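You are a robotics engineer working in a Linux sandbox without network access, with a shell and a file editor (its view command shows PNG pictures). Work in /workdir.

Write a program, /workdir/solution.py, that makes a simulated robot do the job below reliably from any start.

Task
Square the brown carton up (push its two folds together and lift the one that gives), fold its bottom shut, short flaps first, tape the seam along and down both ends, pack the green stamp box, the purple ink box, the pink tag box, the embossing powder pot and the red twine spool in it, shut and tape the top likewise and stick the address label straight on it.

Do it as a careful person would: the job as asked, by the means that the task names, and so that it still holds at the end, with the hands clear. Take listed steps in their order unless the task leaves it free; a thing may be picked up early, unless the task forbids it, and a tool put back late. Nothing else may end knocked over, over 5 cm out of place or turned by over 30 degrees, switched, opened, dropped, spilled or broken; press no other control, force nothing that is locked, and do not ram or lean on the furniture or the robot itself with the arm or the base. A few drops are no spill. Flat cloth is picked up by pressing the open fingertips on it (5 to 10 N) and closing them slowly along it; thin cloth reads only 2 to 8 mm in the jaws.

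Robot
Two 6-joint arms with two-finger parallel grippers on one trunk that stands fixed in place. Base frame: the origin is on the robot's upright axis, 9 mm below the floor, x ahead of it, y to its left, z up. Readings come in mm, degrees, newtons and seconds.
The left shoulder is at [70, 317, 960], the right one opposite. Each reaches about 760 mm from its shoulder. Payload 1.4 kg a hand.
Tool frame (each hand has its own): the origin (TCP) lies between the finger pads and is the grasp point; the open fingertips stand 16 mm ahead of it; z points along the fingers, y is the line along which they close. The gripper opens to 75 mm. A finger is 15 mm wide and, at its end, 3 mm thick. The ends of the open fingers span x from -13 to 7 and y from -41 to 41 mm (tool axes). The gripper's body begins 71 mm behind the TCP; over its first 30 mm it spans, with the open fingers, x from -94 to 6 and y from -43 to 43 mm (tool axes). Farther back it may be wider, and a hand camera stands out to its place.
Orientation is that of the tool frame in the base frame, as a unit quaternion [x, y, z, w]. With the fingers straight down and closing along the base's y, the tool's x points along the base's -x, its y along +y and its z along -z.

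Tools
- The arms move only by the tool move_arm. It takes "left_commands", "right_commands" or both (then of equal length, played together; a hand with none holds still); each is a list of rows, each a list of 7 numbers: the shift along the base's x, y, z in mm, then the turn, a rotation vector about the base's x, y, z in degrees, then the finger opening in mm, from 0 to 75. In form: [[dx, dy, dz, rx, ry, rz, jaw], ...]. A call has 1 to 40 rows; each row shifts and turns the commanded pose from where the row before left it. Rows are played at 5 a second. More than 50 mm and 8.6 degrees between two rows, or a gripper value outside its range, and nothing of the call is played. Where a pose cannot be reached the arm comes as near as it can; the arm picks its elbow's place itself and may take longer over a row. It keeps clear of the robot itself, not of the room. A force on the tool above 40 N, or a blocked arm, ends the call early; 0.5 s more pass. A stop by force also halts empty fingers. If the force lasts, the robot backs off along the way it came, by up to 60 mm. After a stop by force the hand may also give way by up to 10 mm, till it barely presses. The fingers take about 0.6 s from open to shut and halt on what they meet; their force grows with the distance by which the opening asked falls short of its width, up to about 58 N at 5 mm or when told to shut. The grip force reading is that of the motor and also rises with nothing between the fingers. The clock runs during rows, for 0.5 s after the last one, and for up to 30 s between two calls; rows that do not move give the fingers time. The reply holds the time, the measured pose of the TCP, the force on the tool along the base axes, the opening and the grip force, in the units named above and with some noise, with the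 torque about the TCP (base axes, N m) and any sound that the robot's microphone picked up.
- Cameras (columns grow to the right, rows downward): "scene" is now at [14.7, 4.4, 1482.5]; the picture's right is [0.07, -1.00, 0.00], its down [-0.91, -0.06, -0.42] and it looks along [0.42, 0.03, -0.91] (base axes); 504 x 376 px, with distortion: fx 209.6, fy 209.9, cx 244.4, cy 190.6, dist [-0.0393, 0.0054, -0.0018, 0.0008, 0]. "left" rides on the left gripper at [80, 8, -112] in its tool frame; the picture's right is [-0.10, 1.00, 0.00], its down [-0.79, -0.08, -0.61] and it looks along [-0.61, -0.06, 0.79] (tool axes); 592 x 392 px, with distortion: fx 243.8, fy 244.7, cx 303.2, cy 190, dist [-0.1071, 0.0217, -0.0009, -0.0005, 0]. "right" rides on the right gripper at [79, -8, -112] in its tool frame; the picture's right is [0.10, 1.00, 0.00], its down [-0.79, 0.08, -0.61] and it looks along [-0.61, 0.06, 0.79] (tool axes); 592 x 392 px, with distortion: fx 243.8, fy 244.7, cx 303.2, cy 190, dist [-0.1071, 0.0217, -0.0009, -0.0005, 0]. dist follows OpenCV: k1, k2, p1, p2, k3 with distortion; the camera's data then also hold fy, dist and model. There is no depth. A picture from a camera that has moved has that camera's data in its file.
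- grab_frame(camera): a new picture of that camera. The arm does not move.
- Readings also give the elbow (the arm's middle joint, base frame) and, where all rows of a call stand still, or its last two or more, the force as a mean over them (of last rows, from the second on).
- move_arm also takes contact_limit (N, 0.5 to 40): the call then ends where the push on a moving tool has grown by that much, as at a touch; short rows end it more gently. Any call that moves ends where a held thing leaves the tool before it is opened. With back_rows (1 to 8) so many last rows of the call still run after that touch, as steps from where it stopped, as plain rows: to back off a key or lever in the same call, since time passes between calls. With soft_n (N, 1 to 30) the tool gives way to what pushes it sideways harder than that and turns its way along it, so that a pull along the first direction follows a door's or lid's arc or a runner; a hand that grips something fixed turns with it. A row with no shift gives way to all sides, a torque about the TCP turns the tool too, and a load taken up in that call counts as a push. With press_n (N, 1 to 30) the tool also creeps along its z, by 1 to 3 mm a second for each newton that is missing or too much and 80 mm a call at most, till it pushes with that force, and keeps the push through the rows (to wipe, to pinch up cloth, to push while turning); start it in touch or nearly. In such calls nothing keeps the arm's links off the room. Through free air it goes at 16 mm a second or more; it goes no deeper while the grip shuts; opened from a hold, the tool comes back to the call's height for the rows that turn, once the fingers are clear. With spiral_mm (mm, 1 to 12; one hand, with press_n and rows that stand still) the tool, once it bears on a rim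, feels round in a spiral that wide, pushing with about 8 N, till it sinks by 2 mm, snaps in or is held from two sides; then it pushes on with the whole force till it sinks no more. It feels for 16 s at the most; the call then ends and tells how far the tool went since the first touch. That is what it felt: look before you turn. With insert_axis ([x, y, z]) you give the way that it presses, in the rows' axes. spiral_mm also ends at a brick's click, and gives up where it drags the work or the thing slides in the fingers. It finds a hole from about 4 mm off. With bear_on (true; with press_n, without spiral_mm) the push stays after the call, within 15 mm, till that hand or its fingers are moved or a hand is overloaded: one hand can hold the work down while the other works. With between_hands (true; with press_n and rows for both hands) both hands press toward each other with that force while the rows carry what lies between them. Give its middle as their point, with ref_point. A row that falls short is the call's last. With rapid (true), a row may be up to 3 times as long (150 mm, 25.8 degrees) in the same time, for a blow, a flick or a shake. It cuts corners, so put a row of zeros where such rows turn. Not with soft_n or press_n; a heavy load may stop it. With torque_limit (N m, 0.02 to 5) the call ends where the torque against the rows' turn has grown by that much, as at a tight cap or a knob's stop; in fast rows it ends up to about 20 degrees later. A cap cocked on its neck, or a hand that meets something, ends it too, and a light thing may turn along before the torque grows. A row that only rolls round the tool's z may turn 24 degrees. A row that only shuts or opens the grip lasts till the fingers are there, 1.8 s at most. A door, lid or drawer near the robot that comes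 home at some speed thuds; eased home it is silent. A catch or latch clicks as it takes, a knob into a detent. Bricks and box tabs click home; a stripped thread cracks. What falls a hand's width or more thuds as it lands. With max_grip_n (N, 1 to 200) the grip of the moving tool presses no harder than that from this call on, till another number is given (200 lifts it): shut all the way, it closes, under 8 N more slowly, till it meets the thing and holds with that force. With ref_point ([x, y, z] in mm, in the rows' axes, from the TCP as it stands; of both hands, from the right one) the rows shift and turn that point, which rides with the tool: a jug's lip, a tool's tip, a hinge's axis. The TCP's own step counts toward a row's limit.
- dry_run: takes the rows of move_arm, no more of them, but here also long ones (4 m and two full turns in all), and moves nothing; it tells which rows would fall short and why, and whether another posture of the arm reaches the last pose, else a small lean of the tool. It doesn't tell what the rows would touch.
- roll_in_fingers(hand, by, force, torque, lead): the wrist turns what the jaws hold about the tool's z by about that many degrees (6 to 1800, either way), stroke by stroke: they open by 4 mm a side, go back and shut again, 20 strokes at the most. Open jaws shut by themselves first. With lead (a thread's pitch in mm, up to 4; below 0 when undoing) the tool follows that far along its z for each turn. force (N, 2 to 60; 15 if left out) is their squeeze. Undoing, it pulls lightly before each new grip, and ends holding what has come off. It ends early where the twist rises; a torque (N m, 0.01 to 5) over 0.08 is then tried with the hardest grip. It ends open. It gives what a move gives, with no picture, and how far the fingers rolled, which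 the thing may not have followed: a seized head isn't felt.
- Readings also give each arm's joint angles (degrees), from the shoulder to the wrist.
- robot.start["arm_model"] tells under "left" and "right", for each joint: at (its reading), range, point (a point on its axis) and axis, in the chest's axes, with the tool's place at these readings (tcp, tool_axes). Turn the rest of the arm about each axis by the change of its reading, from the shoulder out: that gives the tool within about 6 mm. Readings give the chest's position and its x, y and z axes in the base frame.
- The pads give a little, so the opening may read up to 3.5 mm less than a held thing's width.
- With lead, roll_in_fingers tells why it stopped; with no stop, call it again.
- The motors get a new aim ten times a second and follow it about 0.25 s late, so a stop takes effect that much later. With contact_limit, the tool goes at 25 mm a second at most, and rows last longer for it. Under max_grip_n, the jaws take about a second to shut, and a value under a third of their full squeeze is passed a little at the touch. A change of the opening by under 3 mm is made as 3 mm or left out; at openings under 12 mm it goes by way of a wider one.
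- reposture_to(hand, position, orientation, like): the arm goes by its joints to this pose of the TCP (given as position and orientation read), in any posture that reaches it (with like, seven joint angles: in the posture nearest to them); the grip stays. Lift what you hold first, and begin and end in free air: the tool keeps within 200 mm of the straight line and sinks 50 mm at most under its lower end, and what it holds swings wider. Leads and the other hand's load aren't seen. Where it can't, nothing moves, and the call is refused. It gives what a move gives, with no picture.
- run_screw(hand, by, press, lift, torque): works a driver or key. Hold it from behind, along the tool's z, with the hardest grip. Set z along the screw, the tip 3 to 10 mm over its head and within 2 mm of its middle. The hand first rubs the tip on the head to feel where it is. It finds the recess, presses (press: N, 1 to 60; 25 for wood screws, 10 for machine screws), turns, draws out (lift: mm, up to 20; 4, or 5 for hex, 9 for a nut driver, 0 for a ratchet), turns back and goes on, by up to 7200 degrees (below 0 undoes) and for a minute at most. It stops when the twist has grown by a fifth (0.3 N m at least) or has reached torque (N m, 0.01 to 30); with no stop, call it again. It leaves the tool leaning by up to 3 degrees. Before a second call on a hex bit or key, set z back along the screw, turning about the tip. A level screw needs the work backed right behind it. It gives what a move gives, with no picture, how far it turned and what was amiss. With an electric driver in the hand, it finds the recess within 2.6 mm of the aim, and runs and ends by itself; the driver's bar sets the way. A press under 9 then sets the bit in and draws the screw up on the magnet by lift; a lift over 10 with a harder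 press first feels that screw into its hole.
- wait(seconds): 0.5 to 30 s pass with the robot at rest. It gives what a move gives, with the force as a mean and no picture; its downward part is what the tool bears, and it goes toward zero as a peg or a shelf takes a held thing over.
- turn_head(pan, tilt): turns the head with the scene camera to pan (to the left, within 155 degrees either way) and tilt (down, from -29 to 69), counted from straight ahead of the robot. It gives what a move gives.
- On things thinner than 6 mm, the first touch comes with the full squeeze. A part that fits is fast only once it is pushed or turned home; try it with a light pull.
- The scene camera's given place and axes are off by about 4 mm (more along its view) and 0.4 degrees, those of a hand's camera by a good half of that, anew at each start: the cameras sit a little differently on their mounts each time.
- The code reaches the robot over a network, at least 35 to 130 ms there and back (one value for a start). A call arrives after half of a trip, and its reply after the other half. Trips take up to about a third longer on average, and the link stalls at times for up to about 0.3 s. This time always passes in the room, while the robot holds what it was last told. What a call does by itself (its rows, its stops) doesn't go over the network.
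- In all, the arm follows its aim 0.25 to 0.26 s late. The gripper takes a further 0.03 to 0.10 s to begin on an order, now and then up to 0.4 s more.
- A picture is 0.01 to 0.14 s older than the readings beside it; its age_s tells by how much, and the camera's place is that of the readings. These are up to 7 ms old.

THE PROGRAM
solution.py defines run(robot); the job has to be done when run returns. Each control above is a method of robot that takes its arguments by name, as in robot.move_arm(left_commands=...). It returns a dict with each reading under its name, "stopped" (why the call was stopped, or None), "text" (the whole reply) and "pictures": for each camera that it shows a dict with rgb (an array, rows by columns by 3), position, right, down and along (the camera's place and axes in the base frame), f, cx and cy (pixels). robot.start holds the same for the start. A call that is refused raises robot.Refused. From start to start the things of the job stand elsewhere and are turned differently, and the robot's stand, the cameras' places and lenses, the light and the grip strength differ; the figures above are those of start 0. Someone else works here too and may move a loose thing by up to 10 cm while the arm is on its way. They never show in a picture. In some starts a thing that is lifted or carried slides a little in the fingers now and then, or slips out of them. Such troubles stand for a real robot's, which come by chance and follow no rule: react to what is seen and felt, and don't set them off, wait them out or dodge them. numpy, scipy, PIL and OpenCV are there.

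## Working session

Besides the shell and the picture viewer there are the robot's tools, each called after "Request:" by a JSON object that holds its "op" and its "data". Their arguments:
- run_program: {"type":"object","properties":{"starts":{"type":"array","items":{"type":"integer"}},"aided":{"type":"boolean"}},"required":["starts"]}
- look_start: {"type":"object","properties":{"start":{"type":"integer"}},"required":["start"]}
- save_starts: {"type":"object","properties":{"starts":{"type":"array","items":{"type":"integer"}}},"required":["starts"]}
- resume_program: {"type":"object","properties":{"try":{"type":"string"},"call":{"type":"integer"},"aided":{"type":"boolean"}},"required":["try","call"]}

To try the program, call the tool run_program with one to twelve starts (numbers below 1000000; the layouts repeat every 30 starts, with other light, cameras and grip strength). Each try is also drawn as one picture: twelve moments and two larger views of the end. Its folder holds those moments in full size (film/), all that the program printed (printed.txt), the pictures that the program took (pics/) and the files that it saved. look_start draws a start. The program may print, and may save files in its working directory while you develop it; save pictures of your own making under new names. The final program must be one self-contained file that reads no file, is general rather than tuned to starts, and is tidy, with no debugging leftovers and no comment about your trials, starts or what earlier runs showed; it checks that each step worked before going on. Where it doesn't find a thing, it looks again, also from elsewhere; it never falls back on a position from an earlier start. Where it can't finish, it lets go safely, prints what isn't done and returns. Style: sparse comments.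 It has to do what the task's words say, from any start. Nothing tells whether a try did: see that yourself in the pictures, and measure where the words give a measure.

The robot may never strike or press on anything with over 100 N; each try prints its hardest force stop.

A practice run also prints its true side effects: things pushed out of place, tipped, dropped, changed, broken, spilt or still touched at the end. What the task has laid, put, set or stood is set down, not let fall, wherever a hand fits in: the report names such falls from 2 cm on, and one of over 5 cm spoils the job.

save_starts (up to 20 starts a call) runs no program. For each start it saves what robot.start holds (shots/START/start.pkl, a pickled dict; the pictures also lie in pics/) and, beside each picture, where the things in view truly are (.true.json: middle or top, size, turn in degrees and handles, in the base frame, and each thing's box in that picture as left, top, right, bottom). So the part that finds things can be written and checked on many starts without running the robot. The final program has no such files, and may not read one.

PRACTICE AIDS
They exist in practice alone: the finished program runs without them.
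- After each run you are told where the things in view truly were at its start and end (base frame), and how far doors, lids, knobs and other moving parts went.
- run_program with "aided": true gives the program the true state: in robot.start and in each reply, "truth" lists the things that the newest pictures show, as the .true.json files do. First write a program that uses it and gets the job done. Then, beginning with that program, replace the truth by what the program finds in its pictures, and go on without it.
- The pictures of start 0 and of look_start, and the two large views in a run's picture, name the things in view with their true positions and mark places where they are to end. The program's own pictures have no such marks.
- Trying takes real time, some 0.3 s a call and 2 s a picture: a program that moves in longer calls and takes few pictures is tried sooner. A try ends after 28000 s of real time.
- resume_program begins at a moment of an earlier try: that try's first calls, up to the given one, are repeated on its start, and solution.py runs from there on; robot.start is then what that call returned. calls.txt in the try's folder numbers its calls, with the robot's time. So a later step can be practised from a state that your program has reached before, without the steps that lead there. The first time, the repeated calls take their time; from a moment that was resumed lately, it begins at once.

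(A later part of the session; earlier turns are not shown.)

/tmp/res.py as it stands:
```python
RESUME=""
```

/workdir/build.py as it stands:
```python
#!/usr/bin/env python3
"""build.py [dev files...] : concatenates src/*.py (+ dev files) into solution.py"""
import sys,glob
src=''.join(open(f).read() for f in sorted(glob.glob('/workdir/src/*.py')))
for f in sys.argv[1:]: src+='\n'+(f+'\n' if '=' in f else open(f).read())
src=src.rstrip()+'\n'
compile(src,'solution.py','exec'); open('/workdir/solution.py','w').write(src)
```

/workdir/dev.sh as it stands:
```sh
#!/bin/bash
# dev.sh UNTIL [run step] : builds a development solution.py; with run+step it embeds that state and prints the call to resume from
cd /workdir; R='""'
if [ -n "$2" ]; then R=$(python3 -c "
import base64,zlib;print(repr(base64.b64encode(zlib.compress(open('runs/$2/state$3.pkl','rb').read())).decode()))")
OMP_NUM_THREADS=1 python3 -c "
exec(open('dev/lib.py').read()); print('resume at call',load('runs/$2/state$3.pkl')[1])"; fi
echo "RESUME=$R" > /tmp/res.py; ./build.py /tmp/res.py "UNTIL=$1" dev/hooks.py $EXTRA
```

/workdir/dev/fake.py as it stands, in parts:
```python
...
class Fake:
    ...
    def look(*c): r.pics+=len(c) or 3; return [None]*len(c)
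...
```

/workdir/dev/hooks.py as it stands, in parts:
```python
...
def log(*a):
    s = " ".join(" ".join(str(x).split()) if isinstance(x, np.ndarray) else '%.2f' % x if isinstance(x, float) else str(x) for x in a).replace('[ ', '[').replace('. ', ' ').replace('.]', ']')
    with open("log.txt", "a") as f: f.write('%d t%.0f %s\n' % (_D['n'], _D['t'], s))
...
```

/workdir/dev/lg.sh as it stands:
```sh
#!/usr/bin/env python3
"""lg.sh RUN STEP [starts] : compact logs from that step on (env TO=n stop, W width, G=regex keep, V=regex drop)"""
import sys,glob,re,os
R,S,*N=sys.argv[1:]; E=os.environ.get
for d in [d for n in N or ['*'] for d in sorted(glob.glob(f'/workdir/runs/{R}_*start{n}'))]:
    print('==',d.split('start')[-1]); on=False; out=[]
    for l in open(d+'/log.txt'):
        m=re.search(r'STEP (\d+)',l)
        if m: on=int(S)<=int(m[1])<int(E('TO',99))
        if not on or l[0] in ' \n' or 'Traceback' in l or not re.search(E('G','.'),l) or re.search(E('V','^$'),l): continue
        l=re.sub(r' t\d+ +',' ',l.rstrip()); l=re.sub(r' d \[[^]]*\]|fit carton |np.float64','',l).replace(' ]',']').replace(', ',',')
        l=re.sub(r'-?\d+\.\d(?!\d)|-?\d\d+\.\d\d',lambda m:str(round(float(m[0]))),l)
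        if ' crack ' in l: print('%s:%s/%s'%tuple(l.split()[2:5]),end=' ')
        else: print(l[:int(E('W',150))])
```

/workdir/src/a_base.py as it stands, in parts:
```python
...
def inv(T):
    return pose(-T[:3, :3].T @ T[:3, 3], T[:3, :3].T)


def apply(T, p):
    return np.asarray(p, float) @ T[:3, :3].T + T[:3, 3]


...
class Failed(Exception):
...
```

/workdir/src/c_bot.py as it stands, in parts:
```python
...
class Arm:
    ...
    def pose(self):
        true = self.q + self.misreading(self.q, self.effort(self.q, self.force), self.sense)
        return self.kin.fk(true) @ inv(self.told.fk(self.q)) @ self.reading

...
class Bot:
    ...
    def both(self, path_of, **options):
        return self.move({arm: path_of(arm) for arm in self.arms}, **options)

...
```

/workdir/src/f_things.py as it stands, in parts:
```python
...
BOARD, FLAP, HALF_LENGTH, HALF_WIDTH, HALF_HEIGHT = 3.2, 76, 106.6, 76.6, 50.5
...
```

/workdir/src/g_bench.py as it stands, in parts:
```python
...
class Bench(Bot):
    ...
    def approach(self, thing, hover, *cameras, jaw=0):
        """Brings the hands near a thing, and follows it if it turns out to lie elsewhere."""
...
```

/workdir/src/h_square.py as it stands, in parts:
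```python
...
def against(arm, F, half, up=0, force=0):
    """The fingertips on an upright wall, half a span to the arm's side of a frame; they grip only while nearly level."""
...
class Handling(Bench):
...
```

View /workdir/v/m.png

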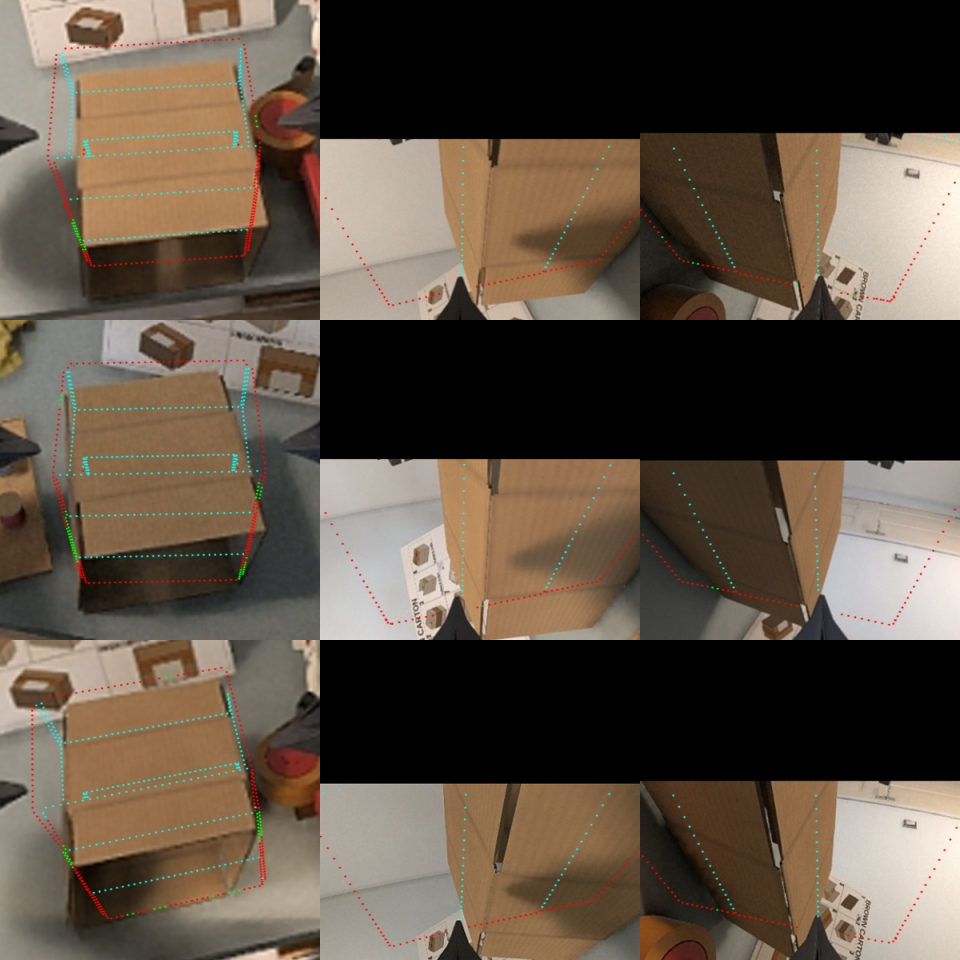

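```bash
cd /workdir && cat > /tmp/x1.py <<'E'
def _clamp(self, half, path_of, force=5):
        half += BOARD
        self.approach(self.carton, lambda: {arm: against(arm, path_of()[0], half + 32, 25)[0] for arm in self.arms}, "scene")
        path = path_of()
        log('dips',[round(against(arm,F,half)[0][2,2],2) for F in path[::3] for arm in self.arms])
        self.both(lambda arm: [against(arm, path[0], half + 14)], speed=18)
        self.both(lambda arm: [against(arm, path[0], half, 0, f) for f in (0, 1.5, 3, force)], speed=5)
        ims=[]
        for i in range(0,len(path),3):
            self.both(lambda arm: [against(arm, F, half, 0, force) for F in path[i:i+3]], speed=11, turn=3.2)
            F=path[i:i+3][-1]
            log("  clamp", *[apply(inv(F), arm.tip) for arm in self.arms], *[float(arm.pose[2,2]) for arm in self.arms])
            v=self.look(); ims.append(np.vstack([v[0].rgb[60:300,90:410]]+[cv2.resize(w.rgb,(320,212),interpolation=cv2.INTER_AREA) for w in v[1:2]]))
        cv2.imwrite('roll.jpg',np.hstack(ims)[...,::-1])
        raise Failed('x')
Handling.clamp=_clamp
E
EXTRA=/tmp/x1.py ./dev.sh 2 056_start32 2
```

```text
resume at call 90
```

Request:
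{"op": "resume_program", "data": {"try": "056_start32", "call": 90, "aided": true}}

```text
start 32: the program ran to its end; ended at 155 s after 32 calls; force stops 0; side effects: carton right is still touched; carton left is still touched; picture: runs/057_start32/film.png
truly, at the start (base frame, mm): brown carton middle [451.0, 20.0, 732.0], turned -95.0 degrees; green stamp box middle [586.0, 347.0, 751.0], turned -74.0 degrees; brown carton inside top [406.0, 24.0, 809.0], turned -95.0 degrees; purple ink box middle [502.0, 322.0, 749.0], turned -74.0 degrees; pink tag box middle [416.0, 297.0, 747.0], turned -74.0 degrees; embossing powder pot middle [569.0, 257.0, 755.0], turned -74.0 degrees; red twine spool middle [478.0, 230.0, 756.0], turned -74.0 degrees; address label middle [430.0, -503.0, 806.0], turned -88.0 degrees; brown carton back bottom flap middle [348.0, -121.0, 741.0], turned to 0.0 degrees (shut 90.0, open 0.0); brown carton front bottom flap middle [362.0, 28.0, 732.0], turned to 0.0 degrees (shut 90.0, open 0.0); brown carton left bottom flap middle [369.0, 58.0, 739.0], turned to 0.0 degrees (shut 90.0, open 0.0); brown carton back wall middle [437.0, -130.0, 741.0], turned to 178.0 degrees (shut 90.0, open 0.0); brown carton left wall middle [454.0, 50.0, 739.0], turned to 2.0 degrees (shut 90.0, open 0.0); brown carton back top flap middle [525.0, -138.0, 741.0], turned to 0.0 degrees (shut 90.0, open 0.0); red tape gun middle [430.0, -290.0, 759.0], turned -18.0 degrees; brown carton front top flap middle [539.0, 11.0, 732.0], turned to 0.0 degrees (shut 90.0, open 0.0)
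truly, at the end (base frame, mm): brown carton middle [389.0, 27.0, 851.0], turned -87.0 degrees; green stamp box middle [586.0, 347.0, 751.0], turned -74.0 degrees; brown carton inside top [458.0, 31.0, 908.0], turned -87.0 degrees; purple ink box middle [502.0, 322.0, 749.0], turned -74.0 degrees; pink tag box middle [416.0, 297.0, 747.0], turned -74.0 degrees; embossing powder pot middle [569.0, 257.0, 755.0], turned -74.0 degrees; red twine spool middle [478.0, 230.0, 756.0], turned -74.0 degrees; address label middle [430.0, -503.0, 806.0], turned -88.0 degrees; brown carton right bottom flap middle [457.0, -88.0, 948.0], turned to -0.0 degrees (shut 90.0, open 0.0); brown carton left bottom flap middle [445.0, 125.0, 948.0], turned to 0.2 degrees (shut 90.0, open 0.0); brown carton left wall middle [459.0, 126.0, 864.0], turned to 80.4 degrees (shut 90.0, open 0.0); brown carton right wall middle [471.0, -88.0, 864.0], turned to 80.4 degrees (shut 90.0, open 0.0); brown carton left top flap middle [473.0, 126.0, 780.0], turned to 0.5 degrees (shut 90.0, open 0.0); brown carton right top flap middle [484.0, -87.0, 780.0], turned to -0.0 degrees (shut 90.0, open 0.0); brown carton back bottom flap middle [526.0, 10.0, 964.0], turned to 0.0 degrees (shut 90.0, open 0.0); brown carton back wall middle [540.0, 11.0, 876.0], turned to 99.6 degrees (shut 90.0, open 0.0)
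truly, parts that move: brown carton back bottom flap turns from 90 (shut) to 0 (open) degrees: 0 at the start, 0 to 0 on the way, 0 at the end; brown carton front bottom flap turns from 90 (shut) to 0 (open) degrees: 0 at the start, 0 to 0.1 on the way, 0.1 at the end; brown carton left bottom flap turns from 90 (shut) to 0 (open) degrees: 0 at the start, 0 to 0.2 on the way, 0.2 at the end; brown carton back wall turns from 90 (shut) to 0 (open) degrees: 178 at the start, 45 to 178 on the way, 99.6 at the end; brown carton left wall turns from 90 (shut) to 0 (open) degrees: 2 at the start, 2 to 135 on the way, 80.4 at the end; brown carton back top flap turns from 90 (shut) to 0 (open) degrees: 0 at the start, 0 to 0 on the way, -0 at the end; brown carton front top flap turns from 90 (shut) to 0 (open) degrees: 0 at the start, 0 to 0 on the way, 0 at the end; brown carton left top flap turns from 90 (shut) to 0 (open) degrees: 0 at the start, 0 to 2.7 on the way, 0.5 at the end
FAILED 2 122 Failed('x')
```

```bash
cd /workdir && cat runs/057_start32/log.txt | head -12 | cut -c1-200
```

```text
90 t0 STEP 2 stand it bottom up
92 t139   fit carton ok 0.62 [507.5 40.6 728.2 -93.2 3.5 0.7 -0 -0.6 -1 ] d [-1.3 -0.7 -0.3 -1.2] [473.0, 53.0, 809.0] -91 LW=85
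92 t139 dips [np.float64(-0.22), np.float64(-0.22), np.float64(-0.22), np.float64(-0.22), np.float64(-0.22), np.float64(-0.22), np.float64(-0.22), np.float64(-0.22), np.float64(-0.22), np.float64(-0.2
95 t144   clamp [-1 109 -1.9] [-2.1 -109.7 -2.5] -0.23 -0.23
99 t146   clamp [-1.8 108.8 -1.8] [-1 -110 -1.6] -0.23 -0.23
103 t148   clamp [-1.5 108.7 0.2] [-1.4 -109.9 -1.2] -0.23 -0.23
107 t150   clamp [-0.2 108.2 -0.9] [-1.3 -110.5 0.2] -0.23 -0.22
111 t152   clamp [-0.4 108.7 4.6] [-0.7 -109.6 6.5] -0.22 -0.21
115 t154   clamp [2.5 108.2 11.8] [2.5 -109.9 14.9] -0.20 -0.19
119 t155   clamp [3.7 108.3 13.8] [4.7 -109.4 17.9] -0.20 -0.19
122 t155 FAILED Traceback (most recent call last):
  File "solution.py", line 1406, in stand_up
```

View /workdir/runs/057_start32/roll.jpg

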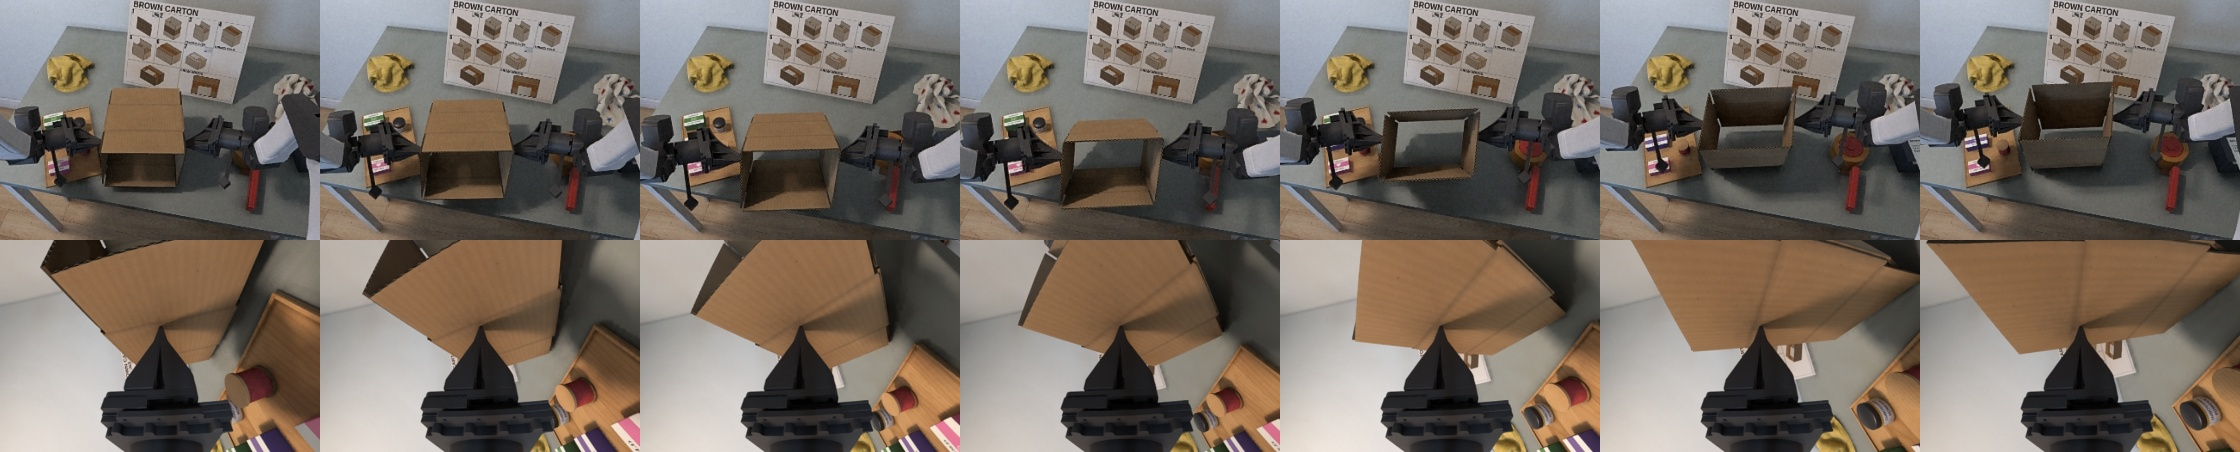

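```bash
cd /workdir && cat src/i_tape.py; dev/lg.sh 056 4 48 | tail -32
```

```text
# ---------------------------------------------------------------- taping

ROLLER, ROLLER_RADIUS = vec(234.5, -32.5, 0), 12
GUN_GRASP = pose((48, 0, -4), rot(Y, -35) @ DOWN)
STEEP_GRASP = pose((20, 0, 7), rot(Y, 18) @ DOWN)
END = HALF_LENGTH + BOARD / 2
TAIL = 58


def gun_at(along, up, pitch):
    return tip_at((along, 0, up), rot(Y, pitch) @ rot(X, 90), ROLLER)


def holder_at(arm, across, up):
    return tip_at((-74, across, up), level(arm, -90, 28))


def brace_at(arm, out):
    return tip_at((END + 1 + out, 0, -25), level(arm, -112, 14))


def taped(view, F, seam):
    """Whether the picture is more strongly coloured along the seam than on the bare card beside it."""
    points = apply(F, seam[:, None] + grid([0], (-12, 12, -48, 48), [0]))
    gain = lookup(view.colours.strength, view.project(points)) @ vec(1, 1, -1, -1) / 2
    seen = view.sees(points).all(1)
    log("  taped", seen.mean(), 100 * gain[seen])
    return np.sum(gain[seen] > 0.15) >= 0.7 * seen.sum()


class Taping(Handling):
    gun_home, gun_rests = None, True

    def along(self):
        """The frame on the carton's top whose x runs along the seam, away from the right arm."""
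        F = self.carton.frame
        F[2, 3] = self.carton.rim
        return F if abs(wrap(heading(F) - self.right.bearing(F[:3, 3]))) < 90 else turned(F, 180)

    def lift_gun(self):
        def grasp():
            return GUN_GRASP if right.room(right.kin.solve(gun.frame @ GUN_GRASP)[0]) > 2 else STEEP_GRASP

        right, gun = self.right, self.gun
        self.approach(gun, lambda: {right: shifted(gun.frame @ grasp(), 95 * Z)}, "scene", right, jaw=56)
        if self.gun_home is None or self.gun_rests and norm((gun.frame - self.gun_home)[:2, 3]) > 20:
            self.gun_home = gun.frame
        T, self.gun_rests = gun.frame @ grasp(), False
        self.go(right, shifted(T, 45 * Z), speed=20)
        self.settle(right, times=1)
        if not (self.go(right, T, speed=10) and 16 < self.grip(right, 0, max_grip_n=200) < 25):
            self.grip(right, 56)
            self.go(right, shifted(T, 95 * Z), speed=16)
            raise Failed("the tape gun cannot be gripped")
        right.hold(gun, grasp(), ROLLER, (vec(105, 10, 0), 4))
        self.go(right, T, shifted(T, 110 * Z), speed=16)

    def take_gun(self):
        """Where the handle lies too near the robot for the working grasp, the gun is first shifted a little."""
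        right = self.right
        if not right.thing:
            self.lift_gun()
        if norm(turn_between(right.grasp, GUN_GRASP)) > 14:
            steps = grid(range(0, 100, 4), range(-20, 21, 10), [0], range(-22, 23, 2))
            places = self.gun_home @ frame(*(steps + (95, 0, 0, 0)).T) @ pose(-95 * X)
            cost = 4 * lack(right.room(right.kin.solve(places @ GUN_GRASP)[0]), 12) + norm(steps / (20, 20, 1, 14)) ** 2
            self.gun_home = places[(cost + lack(clearance(carried(places @ right.grasp, right.held), self.obstacles()), 5)).argmin()]
            log("  shift gun", steps[cost.argmin()], cost.min())
            self.put_gun()
            raise Failed("the tape gun cannot be held for taping")

    def put_gun(self):
        right = self.right
        self.reach({right: shifted(self.gun_home @ right.grasp, 90 * Z)})
        self.gauge(right, "scene", right)
        T = self.gun_home @ right.grasp
        self.go(right, shifted(T, 18 * Z), speed=18)
        self.go(right, shifted(T, -3 * Z), speed=5)
        self.gun.values = vec(*self.gun_home[:3, 3], heading(self.gun_home))
        right.release()
        self.gun_rests = True
        self.go(right, T)
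        self.grip(right, 56)
        self.go(right, shifted(T, 110 * Z), speed=22)

    def roller(self, F, along, up, pitch, force=NO_FORCE):
        return F @ gun_at(along, up, pitch) @ self.right.grasp, F[:3, :3] @ force

    def tape_top(self, start):
        """Rolls tape from this point of the seam to its near end; the left hand keeps loose flaps down meanwhile."""
        def hover():
            F = self.along()
            return {right: self.roller(F, start, 120 if loose else 70, 42)[0],
                    left: F @ (holder_at(left, -42, 90) if loose else shifted(brace_at(left, 40), 30 * Z))}

        (left, right), loose = self.arms, self.carton.flaps[1::2].min() < 62
        self.approach(self.carton, hover, "scene", left)
        self.gauge(right, "scene", right)
        F = self.along()
        if loose:
            self.go(left, F @ holder_at(left, -42, 60), (F @ holder_at(left, -42, 25), -3 * Z),
                    (F @ holder_at(left, -30, 3), -8 * Z), speed=9)
            log("  holder", apply(inv(F), left.tip))
        self.go(right, self.roller(F, start, 36, 42), speed=18)
        self.settle(right, times=1)
        self.go(right, self.roller(F, start, ROLLER_RADIUS, 42, -4 * Z),
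                *[self.roller(F, u, ROLLER_RADIUS, 42, -11 * Z) for u in (start, start - 30)], speed=5)
        log("  tack", apply(inv(F), right.tip), self.heard)
        if loose:
            self.go(left, F @ holder_at(left, -30, 8), F @ holder_at(left, 0, 20), F @ holder_at(left, 130, 40), speed=25)
        self.go(right, *[self.roller(F, u, ROLLER_RADIUS, 38, -8 * Z) for u in (start - 45, 8 - END)], speed=8)
        log("  end", apply(inv(F), right.tip))
        self.go(right, *[self.roller(F, 8 - END, up, 38) for up in (ROLLER_RADIUS, 24)], self.roller(F, -END - 28, 18, 35), speed=10)
        self.carton.flaps[:] = 89

    def tape_end(self):
        """Rolls the tape down the near wall, which the left hand backs, and tilts the blade onto it."""
        def press(stages):
            self.move({right: [self.roller(F, wall, up, pitch, push * X) for up, pitch, push in stages],
                       left: [(F @ brace_at(left, 0), -push * (F[:3, 0] + 0.35 * Z)) for _, _, push in stages]}, 4, 3)
            log("  wall", stages[-1], apply(inv(F), right.tip), apply(inv(F), left.tip), self.heard)

        (left, right), F, wall = self.arms, self.along(), -END - ROLLER_RADIUS
        self.reach({left: F @ brace_at(left, 30), right: self.roller(F, wall - 16, 10, 33)[0]})
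        self.move({left: [F @ brace_at(left, 4)], right: [self.roller(F, wall - 9, -25, 30)]}, 10)
        self.settle(right, times=1)
        self.heard = ""
        press([(-25, 30, 0), (-25, 30, 2), (-25, 30, 7), (-8, 30, 7), (-TAIL, 30, 7)])
        press([(-TAIL, 32, 5), (-TAIL, 56, 5), (-TAIL, 56, 0)])
        self.move({left: [F @ brace_at(left, 30), F @ shifted(brace_at(left, 40), vec(0, 90, 70))],
                   right: [self.roller(F, wall - 25, 5 - TAIL, 50), self.roller(F, wall - 15, 50, 45)]}, 18)

    def tape(self):
        """Two strips overlap on the seam; each ends down one wall, so the carton is turned round between them."""
        (left, right), carton = self.arms, self.carton
        poses = [(right, gun_at(*at) @ GUN_GRASP) for at in ((92, 36, 42), (-140, 10, 33), (-136, -TAIL, 30), (-125, -TAIL, 56))]
        poses += [(left, T) for T in (holder_at(left, -42, 3), brace_at(left, 5))]
        place = self.best_place(poses, right.bearing(self.station[:3, 3]) - 9)
        for first in True, False:
            yaw = carton.values[3]
            self.face(yaw + wrap(heading(place) - yaw, 180) - 180 * (not first), place[:3, 3], (14, 5))
            self.insist(self.tape_strip, first)
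            self.insist(self.return_gun)

    def tape_strip(self, first):
        right = self.right
        self.take_gun()
        self.tape_top(END - 16 if first else -50)
        self.tape_end()
        self.reach({right: shifted(self.gun_home @ right.grasp, 90 * Z)})
        self.find(self.carton, "scene", self.left, loose=(1, 3))
        F, (view,) = self.along(), self.look("scene")
        top, wall = grid(range(-95, 80 if first else 96, 10), [0], [2]), grid([-END], [0], range(-45, -10, 5))
        if not (taped(view, F, top) and taped(view, F, wall)):
            raise Failed("the tape does not stick")

    def return_gun(self):
        if not self.right.thing:
            self.lift_gun()
        self.put_gun()

    def turn_over(self):
        carton = self.carton
        self.face_robot()
        self.roll((-55, 112), HALF_WIDTH + BOARD / 2, HALF_HEIGHT + FLAP)
        carton.lying, carton.bottom_shut, carton.flaps[:] = True, True, 0
        self.find(carton, "scene")
        self.roll((-36, 84), HALF_HEIGHT + 4, HALF_WIDTH + BOARD / 2)
        carton.lying = False
        self.find(carton)


183 wall (-58,30,7) [-123 0 -64] [110 1 -38] rip,rip
184 !! {'heard': 'snap'}
184 wall (-58,56,0) [-124 4 -57] [116 0 -24] rip,ripsnap
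188 ok 0.49 [452 -69 743 20 -2 89 84 89 90] [457,-74,916] -160 BB=90 FB=90
189 taped 1.00 [64 65 63 63 63 60 62 60 58 59 56 56 56 54 56 53 53 54]
189 taped 1.00 [65 64 64 65 67 67 65]
192 gauge 0.67 [0 0 0 0 2 2]
199 ok 0.64 [450 -70 742 21 0 89 84 89 90] [457,-74,916] -160 BB=90 FB=90
202 clamp [-2 88 3] [4 -79 -3]
204 ok 0.59 [451 -68 742 -55 -0 89 84 89 90] [459,-72,916] 125 BB=90 FB=90
206 ok 0.70 [493 -57 743 -36 0 89 84 89 90] [502,-62,916] 144 BB=90 FB=90
208 ok 0.68 [493 -57 743 -37 -1 90 84 89 89] [502,-62,916] 144 BB=90 FB=90
211 clamp [3 89 6] [9 -101 4]
213 ok 0.65 [473 -96 743 -38 -1 90 84 89 90] [482,-100,916] 142 BB=90 FB=90
215 ok 0.64 [473 -96 743 -38 -1 90 84 89 90] [482,-100,916] 142 BB=90 FB=90
218 clamp [1 87 0] [3 -80 -3]
220 ok 0.60 [452 -71 743 -55 0 90 84 89 90] [460,-75,916] 126 BB=90 FB=90
222 ok 0.70 [494 -58 743 -37 0 90 84 89 89] [503,-62,916] 143 BB=90 FB=90
224 ok 0.68 [494 -58 743 -37 -1 90 84 89 89] [503,-62,916] 143 BB=90 FB=90
227 clamp [2 89 1] [8 -101 6]
229 ok 0.65 [473 -95 742 -38 -2 90 84 89 89] [482,-99,916] 142 BB=90 FB=90
231 ok 0.63 [473 -95 743 -38 -2 90 83 89 90] [482,-99,916] 142 BB=90 FB=90
234 clamp [1 88 0] [3 -80 -3]
236 ok 0.61 [451 -71 742 -55 0 90 84 89 90] [459,-75,916] 126 BB=90 FB=90
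238 ok 0.69 [493 -60 743 -37 -1 90 84 89 89] [502,-64,916] 143 BB=90 FB=90
240 ok 0.66 [493 -60 743 -37 -1 90 85 89 89] [502,-64,916] 143 BB=90 FB=90
243 clamp [3 88 1] [9 -101 5]
245 ok 0.67 [473 -96 743 -37 -2 90 85 89 89] [482,-100,916] 143 BB=90 FB=90
247 ok 0.65 [473 -96 743 -37 -2 90 84 89 89] [482,-100,916] 143 BB=90 FB=90
250 clamp [1 87 -1] [4 -80 -3]
252 ok 0.61 [452 -71 742 -55 0 90 84 89 89] [460,-75,916] 126 BB=90 FB=90
<run_path>.Failed: the carton does not turn into place
```

```bash
cd /workdir && cat dev/lib.py | cut -c1-220; cat src/b_kin.py; cat dev/fk.sh; tail -12 /tmp/fk.txt | sed 's/pur.*gre[^|]*//' | cut -c1-330
```

```text
import glob,pickle,json,sys,os,time
for _f in sorted(glob.glob('/workdir/src/*.py')): exec(compile(open(_f).read(),_f,'exec'))
np.set_printoptions(precision=1,suppress=True,linewidth=220)
def start_of(n): return pickle.load(open(f'/workdir/shots/{n%30}/start.pkl','rb'))
def truth_of(n): return {t['name']:t for c in ('scene','left','right') for t in json.load(open(f'/workdir/shots/{n%30}/pics/000_{c}.true.json'))['things']}
class _R: pass
def load047(n,sel=None):
    start,data=pickle.load(open(f'/workdir/runs/047_start{n}/cal.pkl','rb'))
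    r=_R(); r.start=dict(start,pictures=start_of(n)['pictures']); bot=Bot(r); views=[]; truth={}
    for i,d in enumerate(data):
        k=(i-3)//2
        for t in d['truth']: truth[t['name']]=t
        if sel is not None and 0<=k<20 and k not in sel: continue
        for a in bot.arms: a.__dict__.update(d['arms'][a.name])
        v=View(bot,d['cam'],d['pic']); v.k=k; v.truth={t['name']:t for t in d['truth']}; views.append(v)
    return bot,views,truth
S047=[1,3,7,8,12,16,22,25]
def cal047(n):
    bot,views,truth=load047(n); fn=f'/workdir/dev/cache/e{n}.pkl'
    if not os.path.exists(fn):
        global sightings
        _s=sightings; sightings=lambda v: pickle.load(open(f'/workdir/dev/cache/s{n}.pkl','rb'))
        pickle.dump(calibrate(bot,views),open(fn,'wb')); sightings=_s
    r=pickle.load(open(fn,'rb')); apply_errors(bot,views,r[0]); bot.marks=r[3]
    return bot,views,truth
def crop(v,p,r,size=300,im=None):
    c=v.project(vec(*p)); h=r*v.K[0,0]/norm(vec(*p)-v.eye)*1.15; s=size/2/h
    M=np.array([[s,0,size/2-s*c[0]],[0,s,size/2-s*c[1]]])
    return cv2.warpAffine(np.ascontiguousarray(v.rgb[...,::-1]) if im is None else im,M,(size,size),flags=cv2.INTER_CUBIC),M
def mont(ims,cols,fn='/workdir/v/m.png'):
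    ims=list(ims)+[0*ims[0]]*(-len(ims)%cols)
    cv2.imwrite(fn,np.vstack([np.hstack(ims[i:i+cols]) for i in range(0,len(ims),cols)]))
def overlay(v,solids,p,r,size=450):
    im,M=crop(v,p,r,size); o=Outline(v,solids,4)
    if len(o.points):
      for u,i,s in zip(v.project(o.points)@M[:,:2].T+M[:,2],o.inner,o.support()):
        cv2.circle(im,tuple((u*16).astype(int)),16,(255,255,0) if i else (0,255,0) if s>.3 else (0,0,255),-1,cv2.LINE_AA,4)
    return im
def oldview(f,bot=[]):
    if not bot: r=_R(); r.start=start_of(9); bot.append(Bot(r))
    b=bot[0]; p=pickle.load(open(f,'rb')); v=View(b,'scene',p); v.pose=p['C']; v.eye=v.pose[:3,3]
    v.balls=np.vstack([a.kin.balls(a.kin.solve(p['hands'][a.name])[0],20) for a in b.arms])
    v.truth={t['name'].replace('brown carton ',''):t for t in p['truth']}
    return v
def layout(n):
    T=truth_of(n)
    if n in S047: T=dict({t['name']:t for d in pickle.load(open(f'/workdir/runs/047_start{n}/cal.pkl','rb'))[1] for t in d['truth']},**T)
    zt=[t['foot_top_z'][0]-6*k.endswith(('box','pot','spool')) for k,t in T.items() if 'foot_top_z' in t and k!='address label'][0]; L={'table':zt}
    P={'':(0,0),' back bottom flap':(150,-88.5),' left bottom flap':(-30,-85),' back wall':(150,0),' left wall':(-30,0),' back top flap':(150,88.5),' left top flap':(-30,85),' front bottom flap':(0,-88.5),' right bottom 
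    a,b=np.array([(complex(*p)-75,complex(*T['brown carton'+k]['centre'][:2])) for k,p in P.items() if 'brown carton'+k in T]).T
    r=((b-b.mean())*(a-a.mean()).conj()).sum(); r/=abs(r); c=b.mean()-r*a.mean(); L['flat']=vec(c.real,c.imag,zt,np.angle(r,deg=True))
    if 'red tape gun' in T: g=T['red tape gun']; L['gun']=vec(*g['handles'][0],g['yaw'])
    if 'order goods board' in T: t=T['order goods board']; L['tray']=vec(*t['centre'][:2],zt,t['yaw'])
    if 'address label' in T: t=T['address label']; L['label']=vec(*t['centre'],t['yaw']+90)
    for k,t in T.items():
        if k.endswith(('box','pot','spool')): L[k]=vec(*t['centre'][:2],t['foot_top_z'][0],t['yaw'])
    return L
class _U(pickle.Unpickler):
    def persistent_load(s, name): return globals().get(name)
def load(fn): return _U(open(fn,'rb')).load()

def survey_of(n):
    fs=sorted(glob.glob(f'/workdir/runs/*_start{n}/survey.pkl'))
    vs=load(fs[-1])
    for v in vs: v.arm=v.rgb.shape[1]!=504
    return vs
# ---------------------------------------------------------------- arm geometry

HAND_BALLS = np.array([[-44, 0, -166, 33], [-44, 0, -128, 33], [10, 4, -122, 9], [32, 6, -122, 9], [54, 8, -122, 9],
                       [84, 0, -120, 22]] + [[x, y, -86, 25] for x in (-12, -42, -72) for y in (-20, 20)], float)
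FINGER_BALLS = np.array([[0, -1, 11, 5], [-4, -3, -2, 10], [-2, 0, -24, 13], [-24, 0, -26, 13],
                         [-6, 11, -55, 18], [-38, 11, -55, 18], [-72, 11, -62, 18]], float)
ARM_RADII = np.array([36] * 5 + [44, 44] + [30] * 6 + [38, 32, 32], float)


class Kinematics:
    """A base yaw, three parallel pitch joints, then a wrist yaw and a roll whose axes meet."""

    USED = [0, 1, 3, 4, 5, 6]

    def __init__(self, start, hand):
        model = start["arm_model"][hand]
        T = pose(start["chest position"], np.array(start["chest axes"]).T)
        p, d = [], []
        for i, level in zip(self.USED, (0, 0, 90, 0, 90, 0)):
            point = np.array(model["point"][i])
            p.append(apply(T, point))
            d.append(T[:3, :3] @ model["axis"][i])
            R = rot(model["axis"][i], level - model["at"][i])
            T = T @ pose(point - R @ point, R)
        self.signs = np.sign([d[0][2], 1, 1, 1, d[4][2], d[5][0]])
        self.low, self.high = np.sort([self.angles(end) for end in np.array(model["range"]).T], 0)
        self.base, self.stand = vec(p[0][0], p[0][1], p[1][2]), np.eye(3)
        self.shoulder, self.upper, self.fore = p[1][0] - p[0][0], p[2][2] - p[1][2], p[3] - p[2]
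        self.wrist = p[4][0] - p[3][0]
        self.centre = axes(X, -Z).T @ (p[3] + self.wrist * X - apply(T, model["tcp"]))

    def angles(self, readings):
        return self.signs * (np.array(readings)[self.USED] - (0, 0, 0, 0, 90, 0))

    def chain(self, q):
        """Tool pose, a point on each joint's axis, the axes, and the forearm's root; for one posture or many."""
        q = np.asarray(q, float)[..., None]
        s, c = sincos(q[..., 0, :])
        ahead, left, up = self.stand.T
        out, side = c * ahead + s * left, c * left - s * ahead

        def pitched(deg):
            s, c = sincos(deg)
            return s * out + c * up, s * up - c * out

        shoulder = self.base + self.shoulder * out
        elbow = shoulder + self.upper * pitched(q[..., 1, :])[0]
        along, top = pitched(q[..., 1:3, :].sum(-2))
        root = elbow + self.fore[2] * top
        knuckle = root + self.fore[0] * along
        along, top = pitched(q[..., 1:4, :].sum(-2))
        wrist = knuckle + self.wrist * along
        s, c = sincos(q[..., 4, :])
        z, across = c * along + s * side, c * side - s * along
        s, c = sincos(q[..., 5, :])
        T = np.zeros(z.shape[:-1] + (4, 4))
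        T[..., :3, :3] = np.stack([s * across - c * top, c * across + s * top, z], -1)
        T[..., :3, 3] = wrist - T[..., :3, :3] @ self.centre
        T[..., 3, 3] = 1
        points = np.stack([self.base + 0 * z, shoulder, elbow, knuckle, wrist, wrist], -2)
        return T, points, np.stack([0 * z + up, side, side, side, top, z], -2), root

    def fk(self, q):
        return self.chain(q)[0]

    def torque(self, q, point, force):
        """Newton metres at the joints that make a point of the tool push with this force."""
        T, points, dirs, _ = self.chain(q)
        return dot(np.cross(apply(T, point) - points, force), dirs) / 1000

    def weight(self, q):
        """Newton metres at the joints that carry the arm itself."""
        T, points, dirs, _ = self.chain(q)
        masses = ((points[2], 15, 2), (points[3], 9, 3), (points[4], 7, 4), (apply(T, (-36, 0, -88)), 8, 6))
        return sum(dot(np.cross(p - points, w * Z), dirs) * (np.arange(6) < n) for p, w, n in masses) / 1000

    def solve(self, T):
        """Joint angles for one pose or many, and the degrees left to the nearest limit."""
        T = inv(pose(self.base, self.stand)) @ T
        x, z = T[..., :3, 0], T[..., :3, 2]
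        W = T[..., :3, 3] + T[..., :3, :3] @ self.centre
        yaw = np.arctan2(W[..., 1], W[..., 0])
        out = np.stack([np.cos(yaw), np.sin(yaw), 0 * yaw], -1)
        pitch = np.arctan2(-z[..., 2], dot(z, out))
        aside = np.arcsin(np.clip(dot(z, np.cross(Z, out)), -1, 1))
        under = -np.sin(pitch)[..., None] * out - np.cos(pitch)[..., None] * Z
        roll = np.arctan2(dot(np.cross(under, x), z), dot(under, x))
        r = dot(W, out) - self.shoulder - self.wrist * np.cos(pitch)
        h = W[..., 2] + self.wrist * np.sin(pitch)
        a, b, span = self.upper, norm(self.fore), np.hypot(r, h)
        bend = np.arccos(np.clip((span ** 2 - a * a - b * b) / (2 * a * b), -1, 1))
        shoulder = np.arctan2(r, h) - np.arctan2(b * np.sin(bend), a + b * np.cos(bend))
        elbow = bend + math.atan2(self.fore[2], self.fore[0])
        q = np.degrees(np.stack([yaw, shoulder, elbow, pitch - shoulder - elbow + np.pi / 2, aside, roll], -1))
        return q, np.minimum(np.minimum(q - self.low, self.high - q).min(-1), (a + b - span) / 1.5)

    def nearest(self, goal, point=TIP, margin=5):
        """The reachable pose most like the goal that has a point of the tool in the same place."""
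        q, left = self.solve(goal)
        if left >= margin - 0.01:
            return goal
        low, high = self.low + margin, self.high - margin
        low[2] = 34
        place = apply(goal, point)

        def miss(q):
            T = self.fk(q)
            return np.r_[apply(T, point) - place, 4 * (T - goal)[:3, :3].ravel()]

        return self.fk(least_squares(miss, np.clip(q, low + 0.1, high - 0.1), bounds=(low, high), ftol=1e-5).x)

    def balls(self, q, jaw, held=None):
        """Balls (centre and radius) that cover the arm, the hand and what it holds."""
        T, p, dirs, root = self.chain(q)
        arm = [p[..., 1, :] + s * (p[..., 2, :] - p[..., 1, :]) for s in np.linspace(0, 1, 6)]
        arm += [root + s * (p[..., 3, :] - root) for s in np.linspace(0, 1, 8)]
        arm += [p[..., 4, :] + d * dirs[..., 4, :] for d in (45, 74)]
        finger = FINGER_BALLS + (0, jaw / 2, 0, 0)
        hand = np.vstack([HAND_BALLS, finger, finger * (1, -1, 1, 1)] + ([] if held is None else [held]))
        arm = np.stack(arm, -2)
        return np.concatenate([np.concatenate([arm, 0 * arm[..., :1] + ARM_RADII[:, None]], -1), carried(T, hand)], -2)


#!/bin/bash
cd /workdir; export OMP_NUM_THREADS=1; U=$1; shift; L=${@:-$(seq 0 29)}
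echo $L | xargs -n 3 -P 2 python3 dev/fake.py $U 2>&1
12 t860 c357 p208 [455.  70.   6.] drag-62,10,-9 flat425,140,0 s130 ahead0 place0:0,0,0 ahead0 ahead0 place143:-12,-24,-4 
13 t845 c357 p208 [480.  25.   2.] drag-69,16,-12 flat465,109,0 s130 ahead0 place0:0,0,0 ahead0 ahead0 place75:-12,-12,4 | 9 r wall -1 take_label25
14 t850 c357 p208 [455.  25.   2.] drag68,9,-20 flat515,74,3 s119 ahead0 place0:0,0,0 ahead0 ahead0 place26:-12,-12,0 | 1 r turn -1 play178 | 1 r gun 0 crack150 | 4 l back -19 clamp231 | 8 l back -29 clamp231
15 t858 c357 p208 [455.  15.   1.] drag-82,26,-2 flat395,15,-7 s66 ahead0 place0:0,0,0 ahead0 ahead0 place47:-24,-48,0 | 1 r gun 0 crack150
16 t880 c370 p210 [440. -40.  -4.] drag-5,18,26 flat455,-124,12 s0 ahead0 place0:0,0,-4 ahead0 ahead0 place826:-12,-24,0 | 8 l turn -3 clamp231 | 8 r back -22 clamp225 | 9 l turn -1 stick_label52
17 t854 c357 p208 [455.  75.   7.] drag125,38,23 flat455,145,12 s130 ahead0 place0:-12,0,0 ahead0 ahead0 place181:-24,-12,-4 | 1 r turn -2 play178 | 4 l back -32 clamp231 | 5 l back -4 clamp225 | 6 l back 0 clamp231 | 7 l back 0 clamp225 | 8 l back -47 clamp231 | 8 r back -1 clamp225
18 t854 c359 p209 [460. -85.  -8.] drag99,-8,-3 flat460,-127,-7 s33 ahead0 place172:24,24,4 ('  shift gun', array([  0., -20.,   0.,  18.]), np.float64(2.6530612244897966)) Failed('the tape gun cannot be held for taping') ahead0 ahead0 place769:-36,12,0 | 4 l turn -4 clamp231 | 4 r platform -1 lift_gun56 | 4 r back -45 clamp225 
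19 t857 c357 p208 [450.  80.   7.] drag45,15,8 flat390,115,-7 s101 ahead0 place0:0,0,0 ahead0 ahead0 place81:-12,-12,-4 | 1 l tray 0 crack150 | 1 r gun -5 crack152 | 4 l back 0 clamp231 | 4 r back -24 clamp225 | 5 r back -19 clamp231 | 8 l back -15 clamp231 | 8 r back -40 clamp225
20 t856 c357 p208 [445.  65.   6.] drag-42,-12,-34 flat400,128,-4 s130 ahead0 place0:0,0,0 ahead0 ahead0 place88:-12,-24,0 | 9 r wall -3 take_label25
21 t851 c357 p208 [485. -45.  -4.] drag106,16,7 flat500,-94,0 s26 ahead0 place1:-24,0,0 ahead0 ahead0 place450:-60,-12,0 | 5 r back -23 clamp231 | 8 l turn -2 clamp231 | 8 r back -35 clamp225
22 t877 c365 p220 [455.  15.   1.] drag-92,-84,-41 drag4,-1,-25 drag5,8,-29 flat425,78,-7 s130 ahead0 place0:0,0,0 ahead0 ahead0 place26:-12,-24,4 
23 t858 c357 p208 [440. 120.  11.] drag-50,15,-31 flat395,162,-7 s110 ahead0 place0:0,0,0 ahead30 ahead15 place489:-12,-24,-12 | 1 l tray -6 crack150 | 9 r wall -8 take_label25
```

```bash
cd /workdir && cat dev/fake.py | cut -c1-260
```

```text
"""kinematic dry run: fake.py UNTIL [layouts...]"""
exec(open('/workdir/dev/lib.py').read())
import traceback
class Fake:
    class Refused(Exception): pass
    def __init__(s,n):
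        s.start=start_of(n); s.t=0; s.calls=0; s.pics=0; s.notes={}; s.hw={}
        s.kin={h:Kinematics(s.start,h) for h in ('left','right')}
        s.T={h:pose(s.start[h+'_position'],Rotation.from_quat(s.start[h+'_orientation']).as_matrix()) for h in s.kin}; s.w={h:75 for h in s.kin}
    def reply(s):
        r=dict(stopped=None,text='',time_s=s.t)
        for h,K in s.kin.items():
            a=s.job.__dict__[h]; T=a.kin.fk(a.track-a.misreading(a.track,a.effort(a.track,a.force),a.sense)); q=K.solve(T)[0]*K.signs+(0,0,0,0,90,0)
            r.update({h+'_position':T[:3,3],h+'_orientation':Rotation.from_matrix(T[:3,:3]).as_quat(),h+'_width':max(s.w[h],s.hw.get(h,0)),h+'_joint angles':np.insert(q,2,0)})
        return r
    def note(s,k,v):
        k=(s.step,k)
        if v<s.notes.get(k,(1e9,))[0]: s.notes[k]=(v,[f.name+str(f.lineno) for f in traceback.extract_stack() if '/src/' in f.filename and 'c_bot' not in f.filename and not f.name.startswith(('reach','<','approach'))][-1])
    def move_arm(s,**kw):
        for h in s.kin:
            for row in kw.get(h+'_commands',[]):
                assert norm(row[:3])<=50 and norm(row[3:6])<=8.6 and 0<=row[6]<=75
                s.w[h]=row[6]; n=len(kw[h+'_commands'])
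        s.t+=.2*n+.6; s.calls+=1
        return s.reply()
    def turn_head(s,**kw): return s.reply()
    def wait(s,**kw): return s.reply()
def full_layout(n):
    L=layout(n); f=f'/workdir/dev/cache/L{n}.pkl'
    if os.path.exists(f): L.update(pickle.load(open(f,'rb')))
    if 'label feeder' in L: L['label']=L['label feeder']
    if 'tray' not in L: v=L['purple ink box']; L['tray']=vec(*apply(frame(*v),(36,0,-6)),v[3])
    if 'gun' not in L:
        d=L['label']-L['flat']; a=azimuth(d)+83; L['gun']=vec(*apply(frame(*L['label'][:3],a),(-100,170,-47)),a)
    if 'edge' not in L:
        a=np.clip(azimuth(L['label']-L['tray'])+87,-16,16); F=frame(0,0,L['table'],a)
        d=min(apply(inv(F),np.vstack([s.corners for s in f(frame(*L[k]))]))[:,0].min() for k,f in (('flat',flat_shape),('gun',gun_shape),('tray',tray_shape)))
        L['edge']=F@pose((d-35,0,0))
    for k,p in (('green stamp box',(-36,88)),('purple ink box',(-36,0)),('pink tag box',(-36,-90)),('embossing powder pot',(45,50)),('red twine spool',(45,-45))):
        if k not in L: L[k]=vec(*apply(frame(*L['tray']),(*p,6)),L['tray'][3])
    return L
def fake_run(n,until,verbose=False):
    r=Fake(n); job=r.job=Job(r); L=full_layout(n); r.step=0; INFO.clear()
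    def stock(views):
        job.table=L['table']; job.carton=Thing('carton',flat_shape,L['flat'],14,180); job.gun=Thing('tape gun',gun_shape,L['gun'],10); job.feeder=Thing('label feeder',feeder_shape,L['label'],10); job.tray=Thing('tray',tray_shape,L['tray'],12)
        job.boxes=[Thing(name,partial(box_shape,size,c),L[name],6,180) for c,(name,size) in BOXES.items()]
        job.drums=[Thing(name,sh,L[name],5,0) for name,sh in (("embossing powder pot", pot_shape), ("red twine spool", spool_shape))]
        job.things=[job.carton,job.gun,job.feeder,job.tray]+job.boxes+job.drums; job.fence(L['edge'])
    job.take_stock=stock
    def look(*c): r.pics+=len(c) or 3; return [None]*len(c)
    job.look=look
    def command(arm,T,force):
        out=_command(arm,T,force); A=arm.kin.fk(arm.track); other=job.arms[arm.side>0]; B=arm.kin.balls(arm.track,arm.jaw,arm.held); h=arm.name[0]
        r.note(h+' miss',-norm(apply(A,arm.point)-apply(T,arm.point))+2); r.note(h+' turn',-norm(turn_between(A,T))+8)
        r.note('arms',apart(B,other.kin.balls(other.track,other.jaw,other.held))-5)
        for nm,so in list(zip(('platform','pillar','back','wall'),[[x] for x in job.fixed]))+[(t.name.split()[-1],t.bulk) for t in job.things if t not in (job.carton,job.left.thing,job.right.thing)]:
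            if nm!='table': r.note(h+' '+nm,min(x.gap(B[6:]).min() for x in so)-3)
        return out
    Arm.command=command
    patch(job,r)
    try:
        for r.step,(w,step) in enumerate(job.steps()[:until+1]): step()
    except Failed as e: print('  FAILED',e,[f.name+str(f.lineno) for f in traceback.extract_tb(e.__traceback__)][1:-1])
    print(n,'t%d c%d p%d'%(r.t,r.calls,r.pics),vec(*job.station[:2,3],heading(job.station)).round(),*INFO,*['| %d %s %d %s'%(*k,*v) for k,v in r.notes.items() if v[0]<0 and k[0]>=int(os.environ.get('FROM',0)) and not any(a in k[1] and v[1].startswith(b) for a,
    return job
_command=Arm.command; INFO=[]
log=snap=lambda *a: None
calibrate=lambda *a: None
Thing.fit=Carton.fit=lambda *a,**k: True
exec(open('/workdir/dev/fake_patch.py').read())
if __name__=='__main__':
    for n in list(map(int,sys.argv[2:])) or range(30): fake_run(n,int(sys.argv[1]))
```

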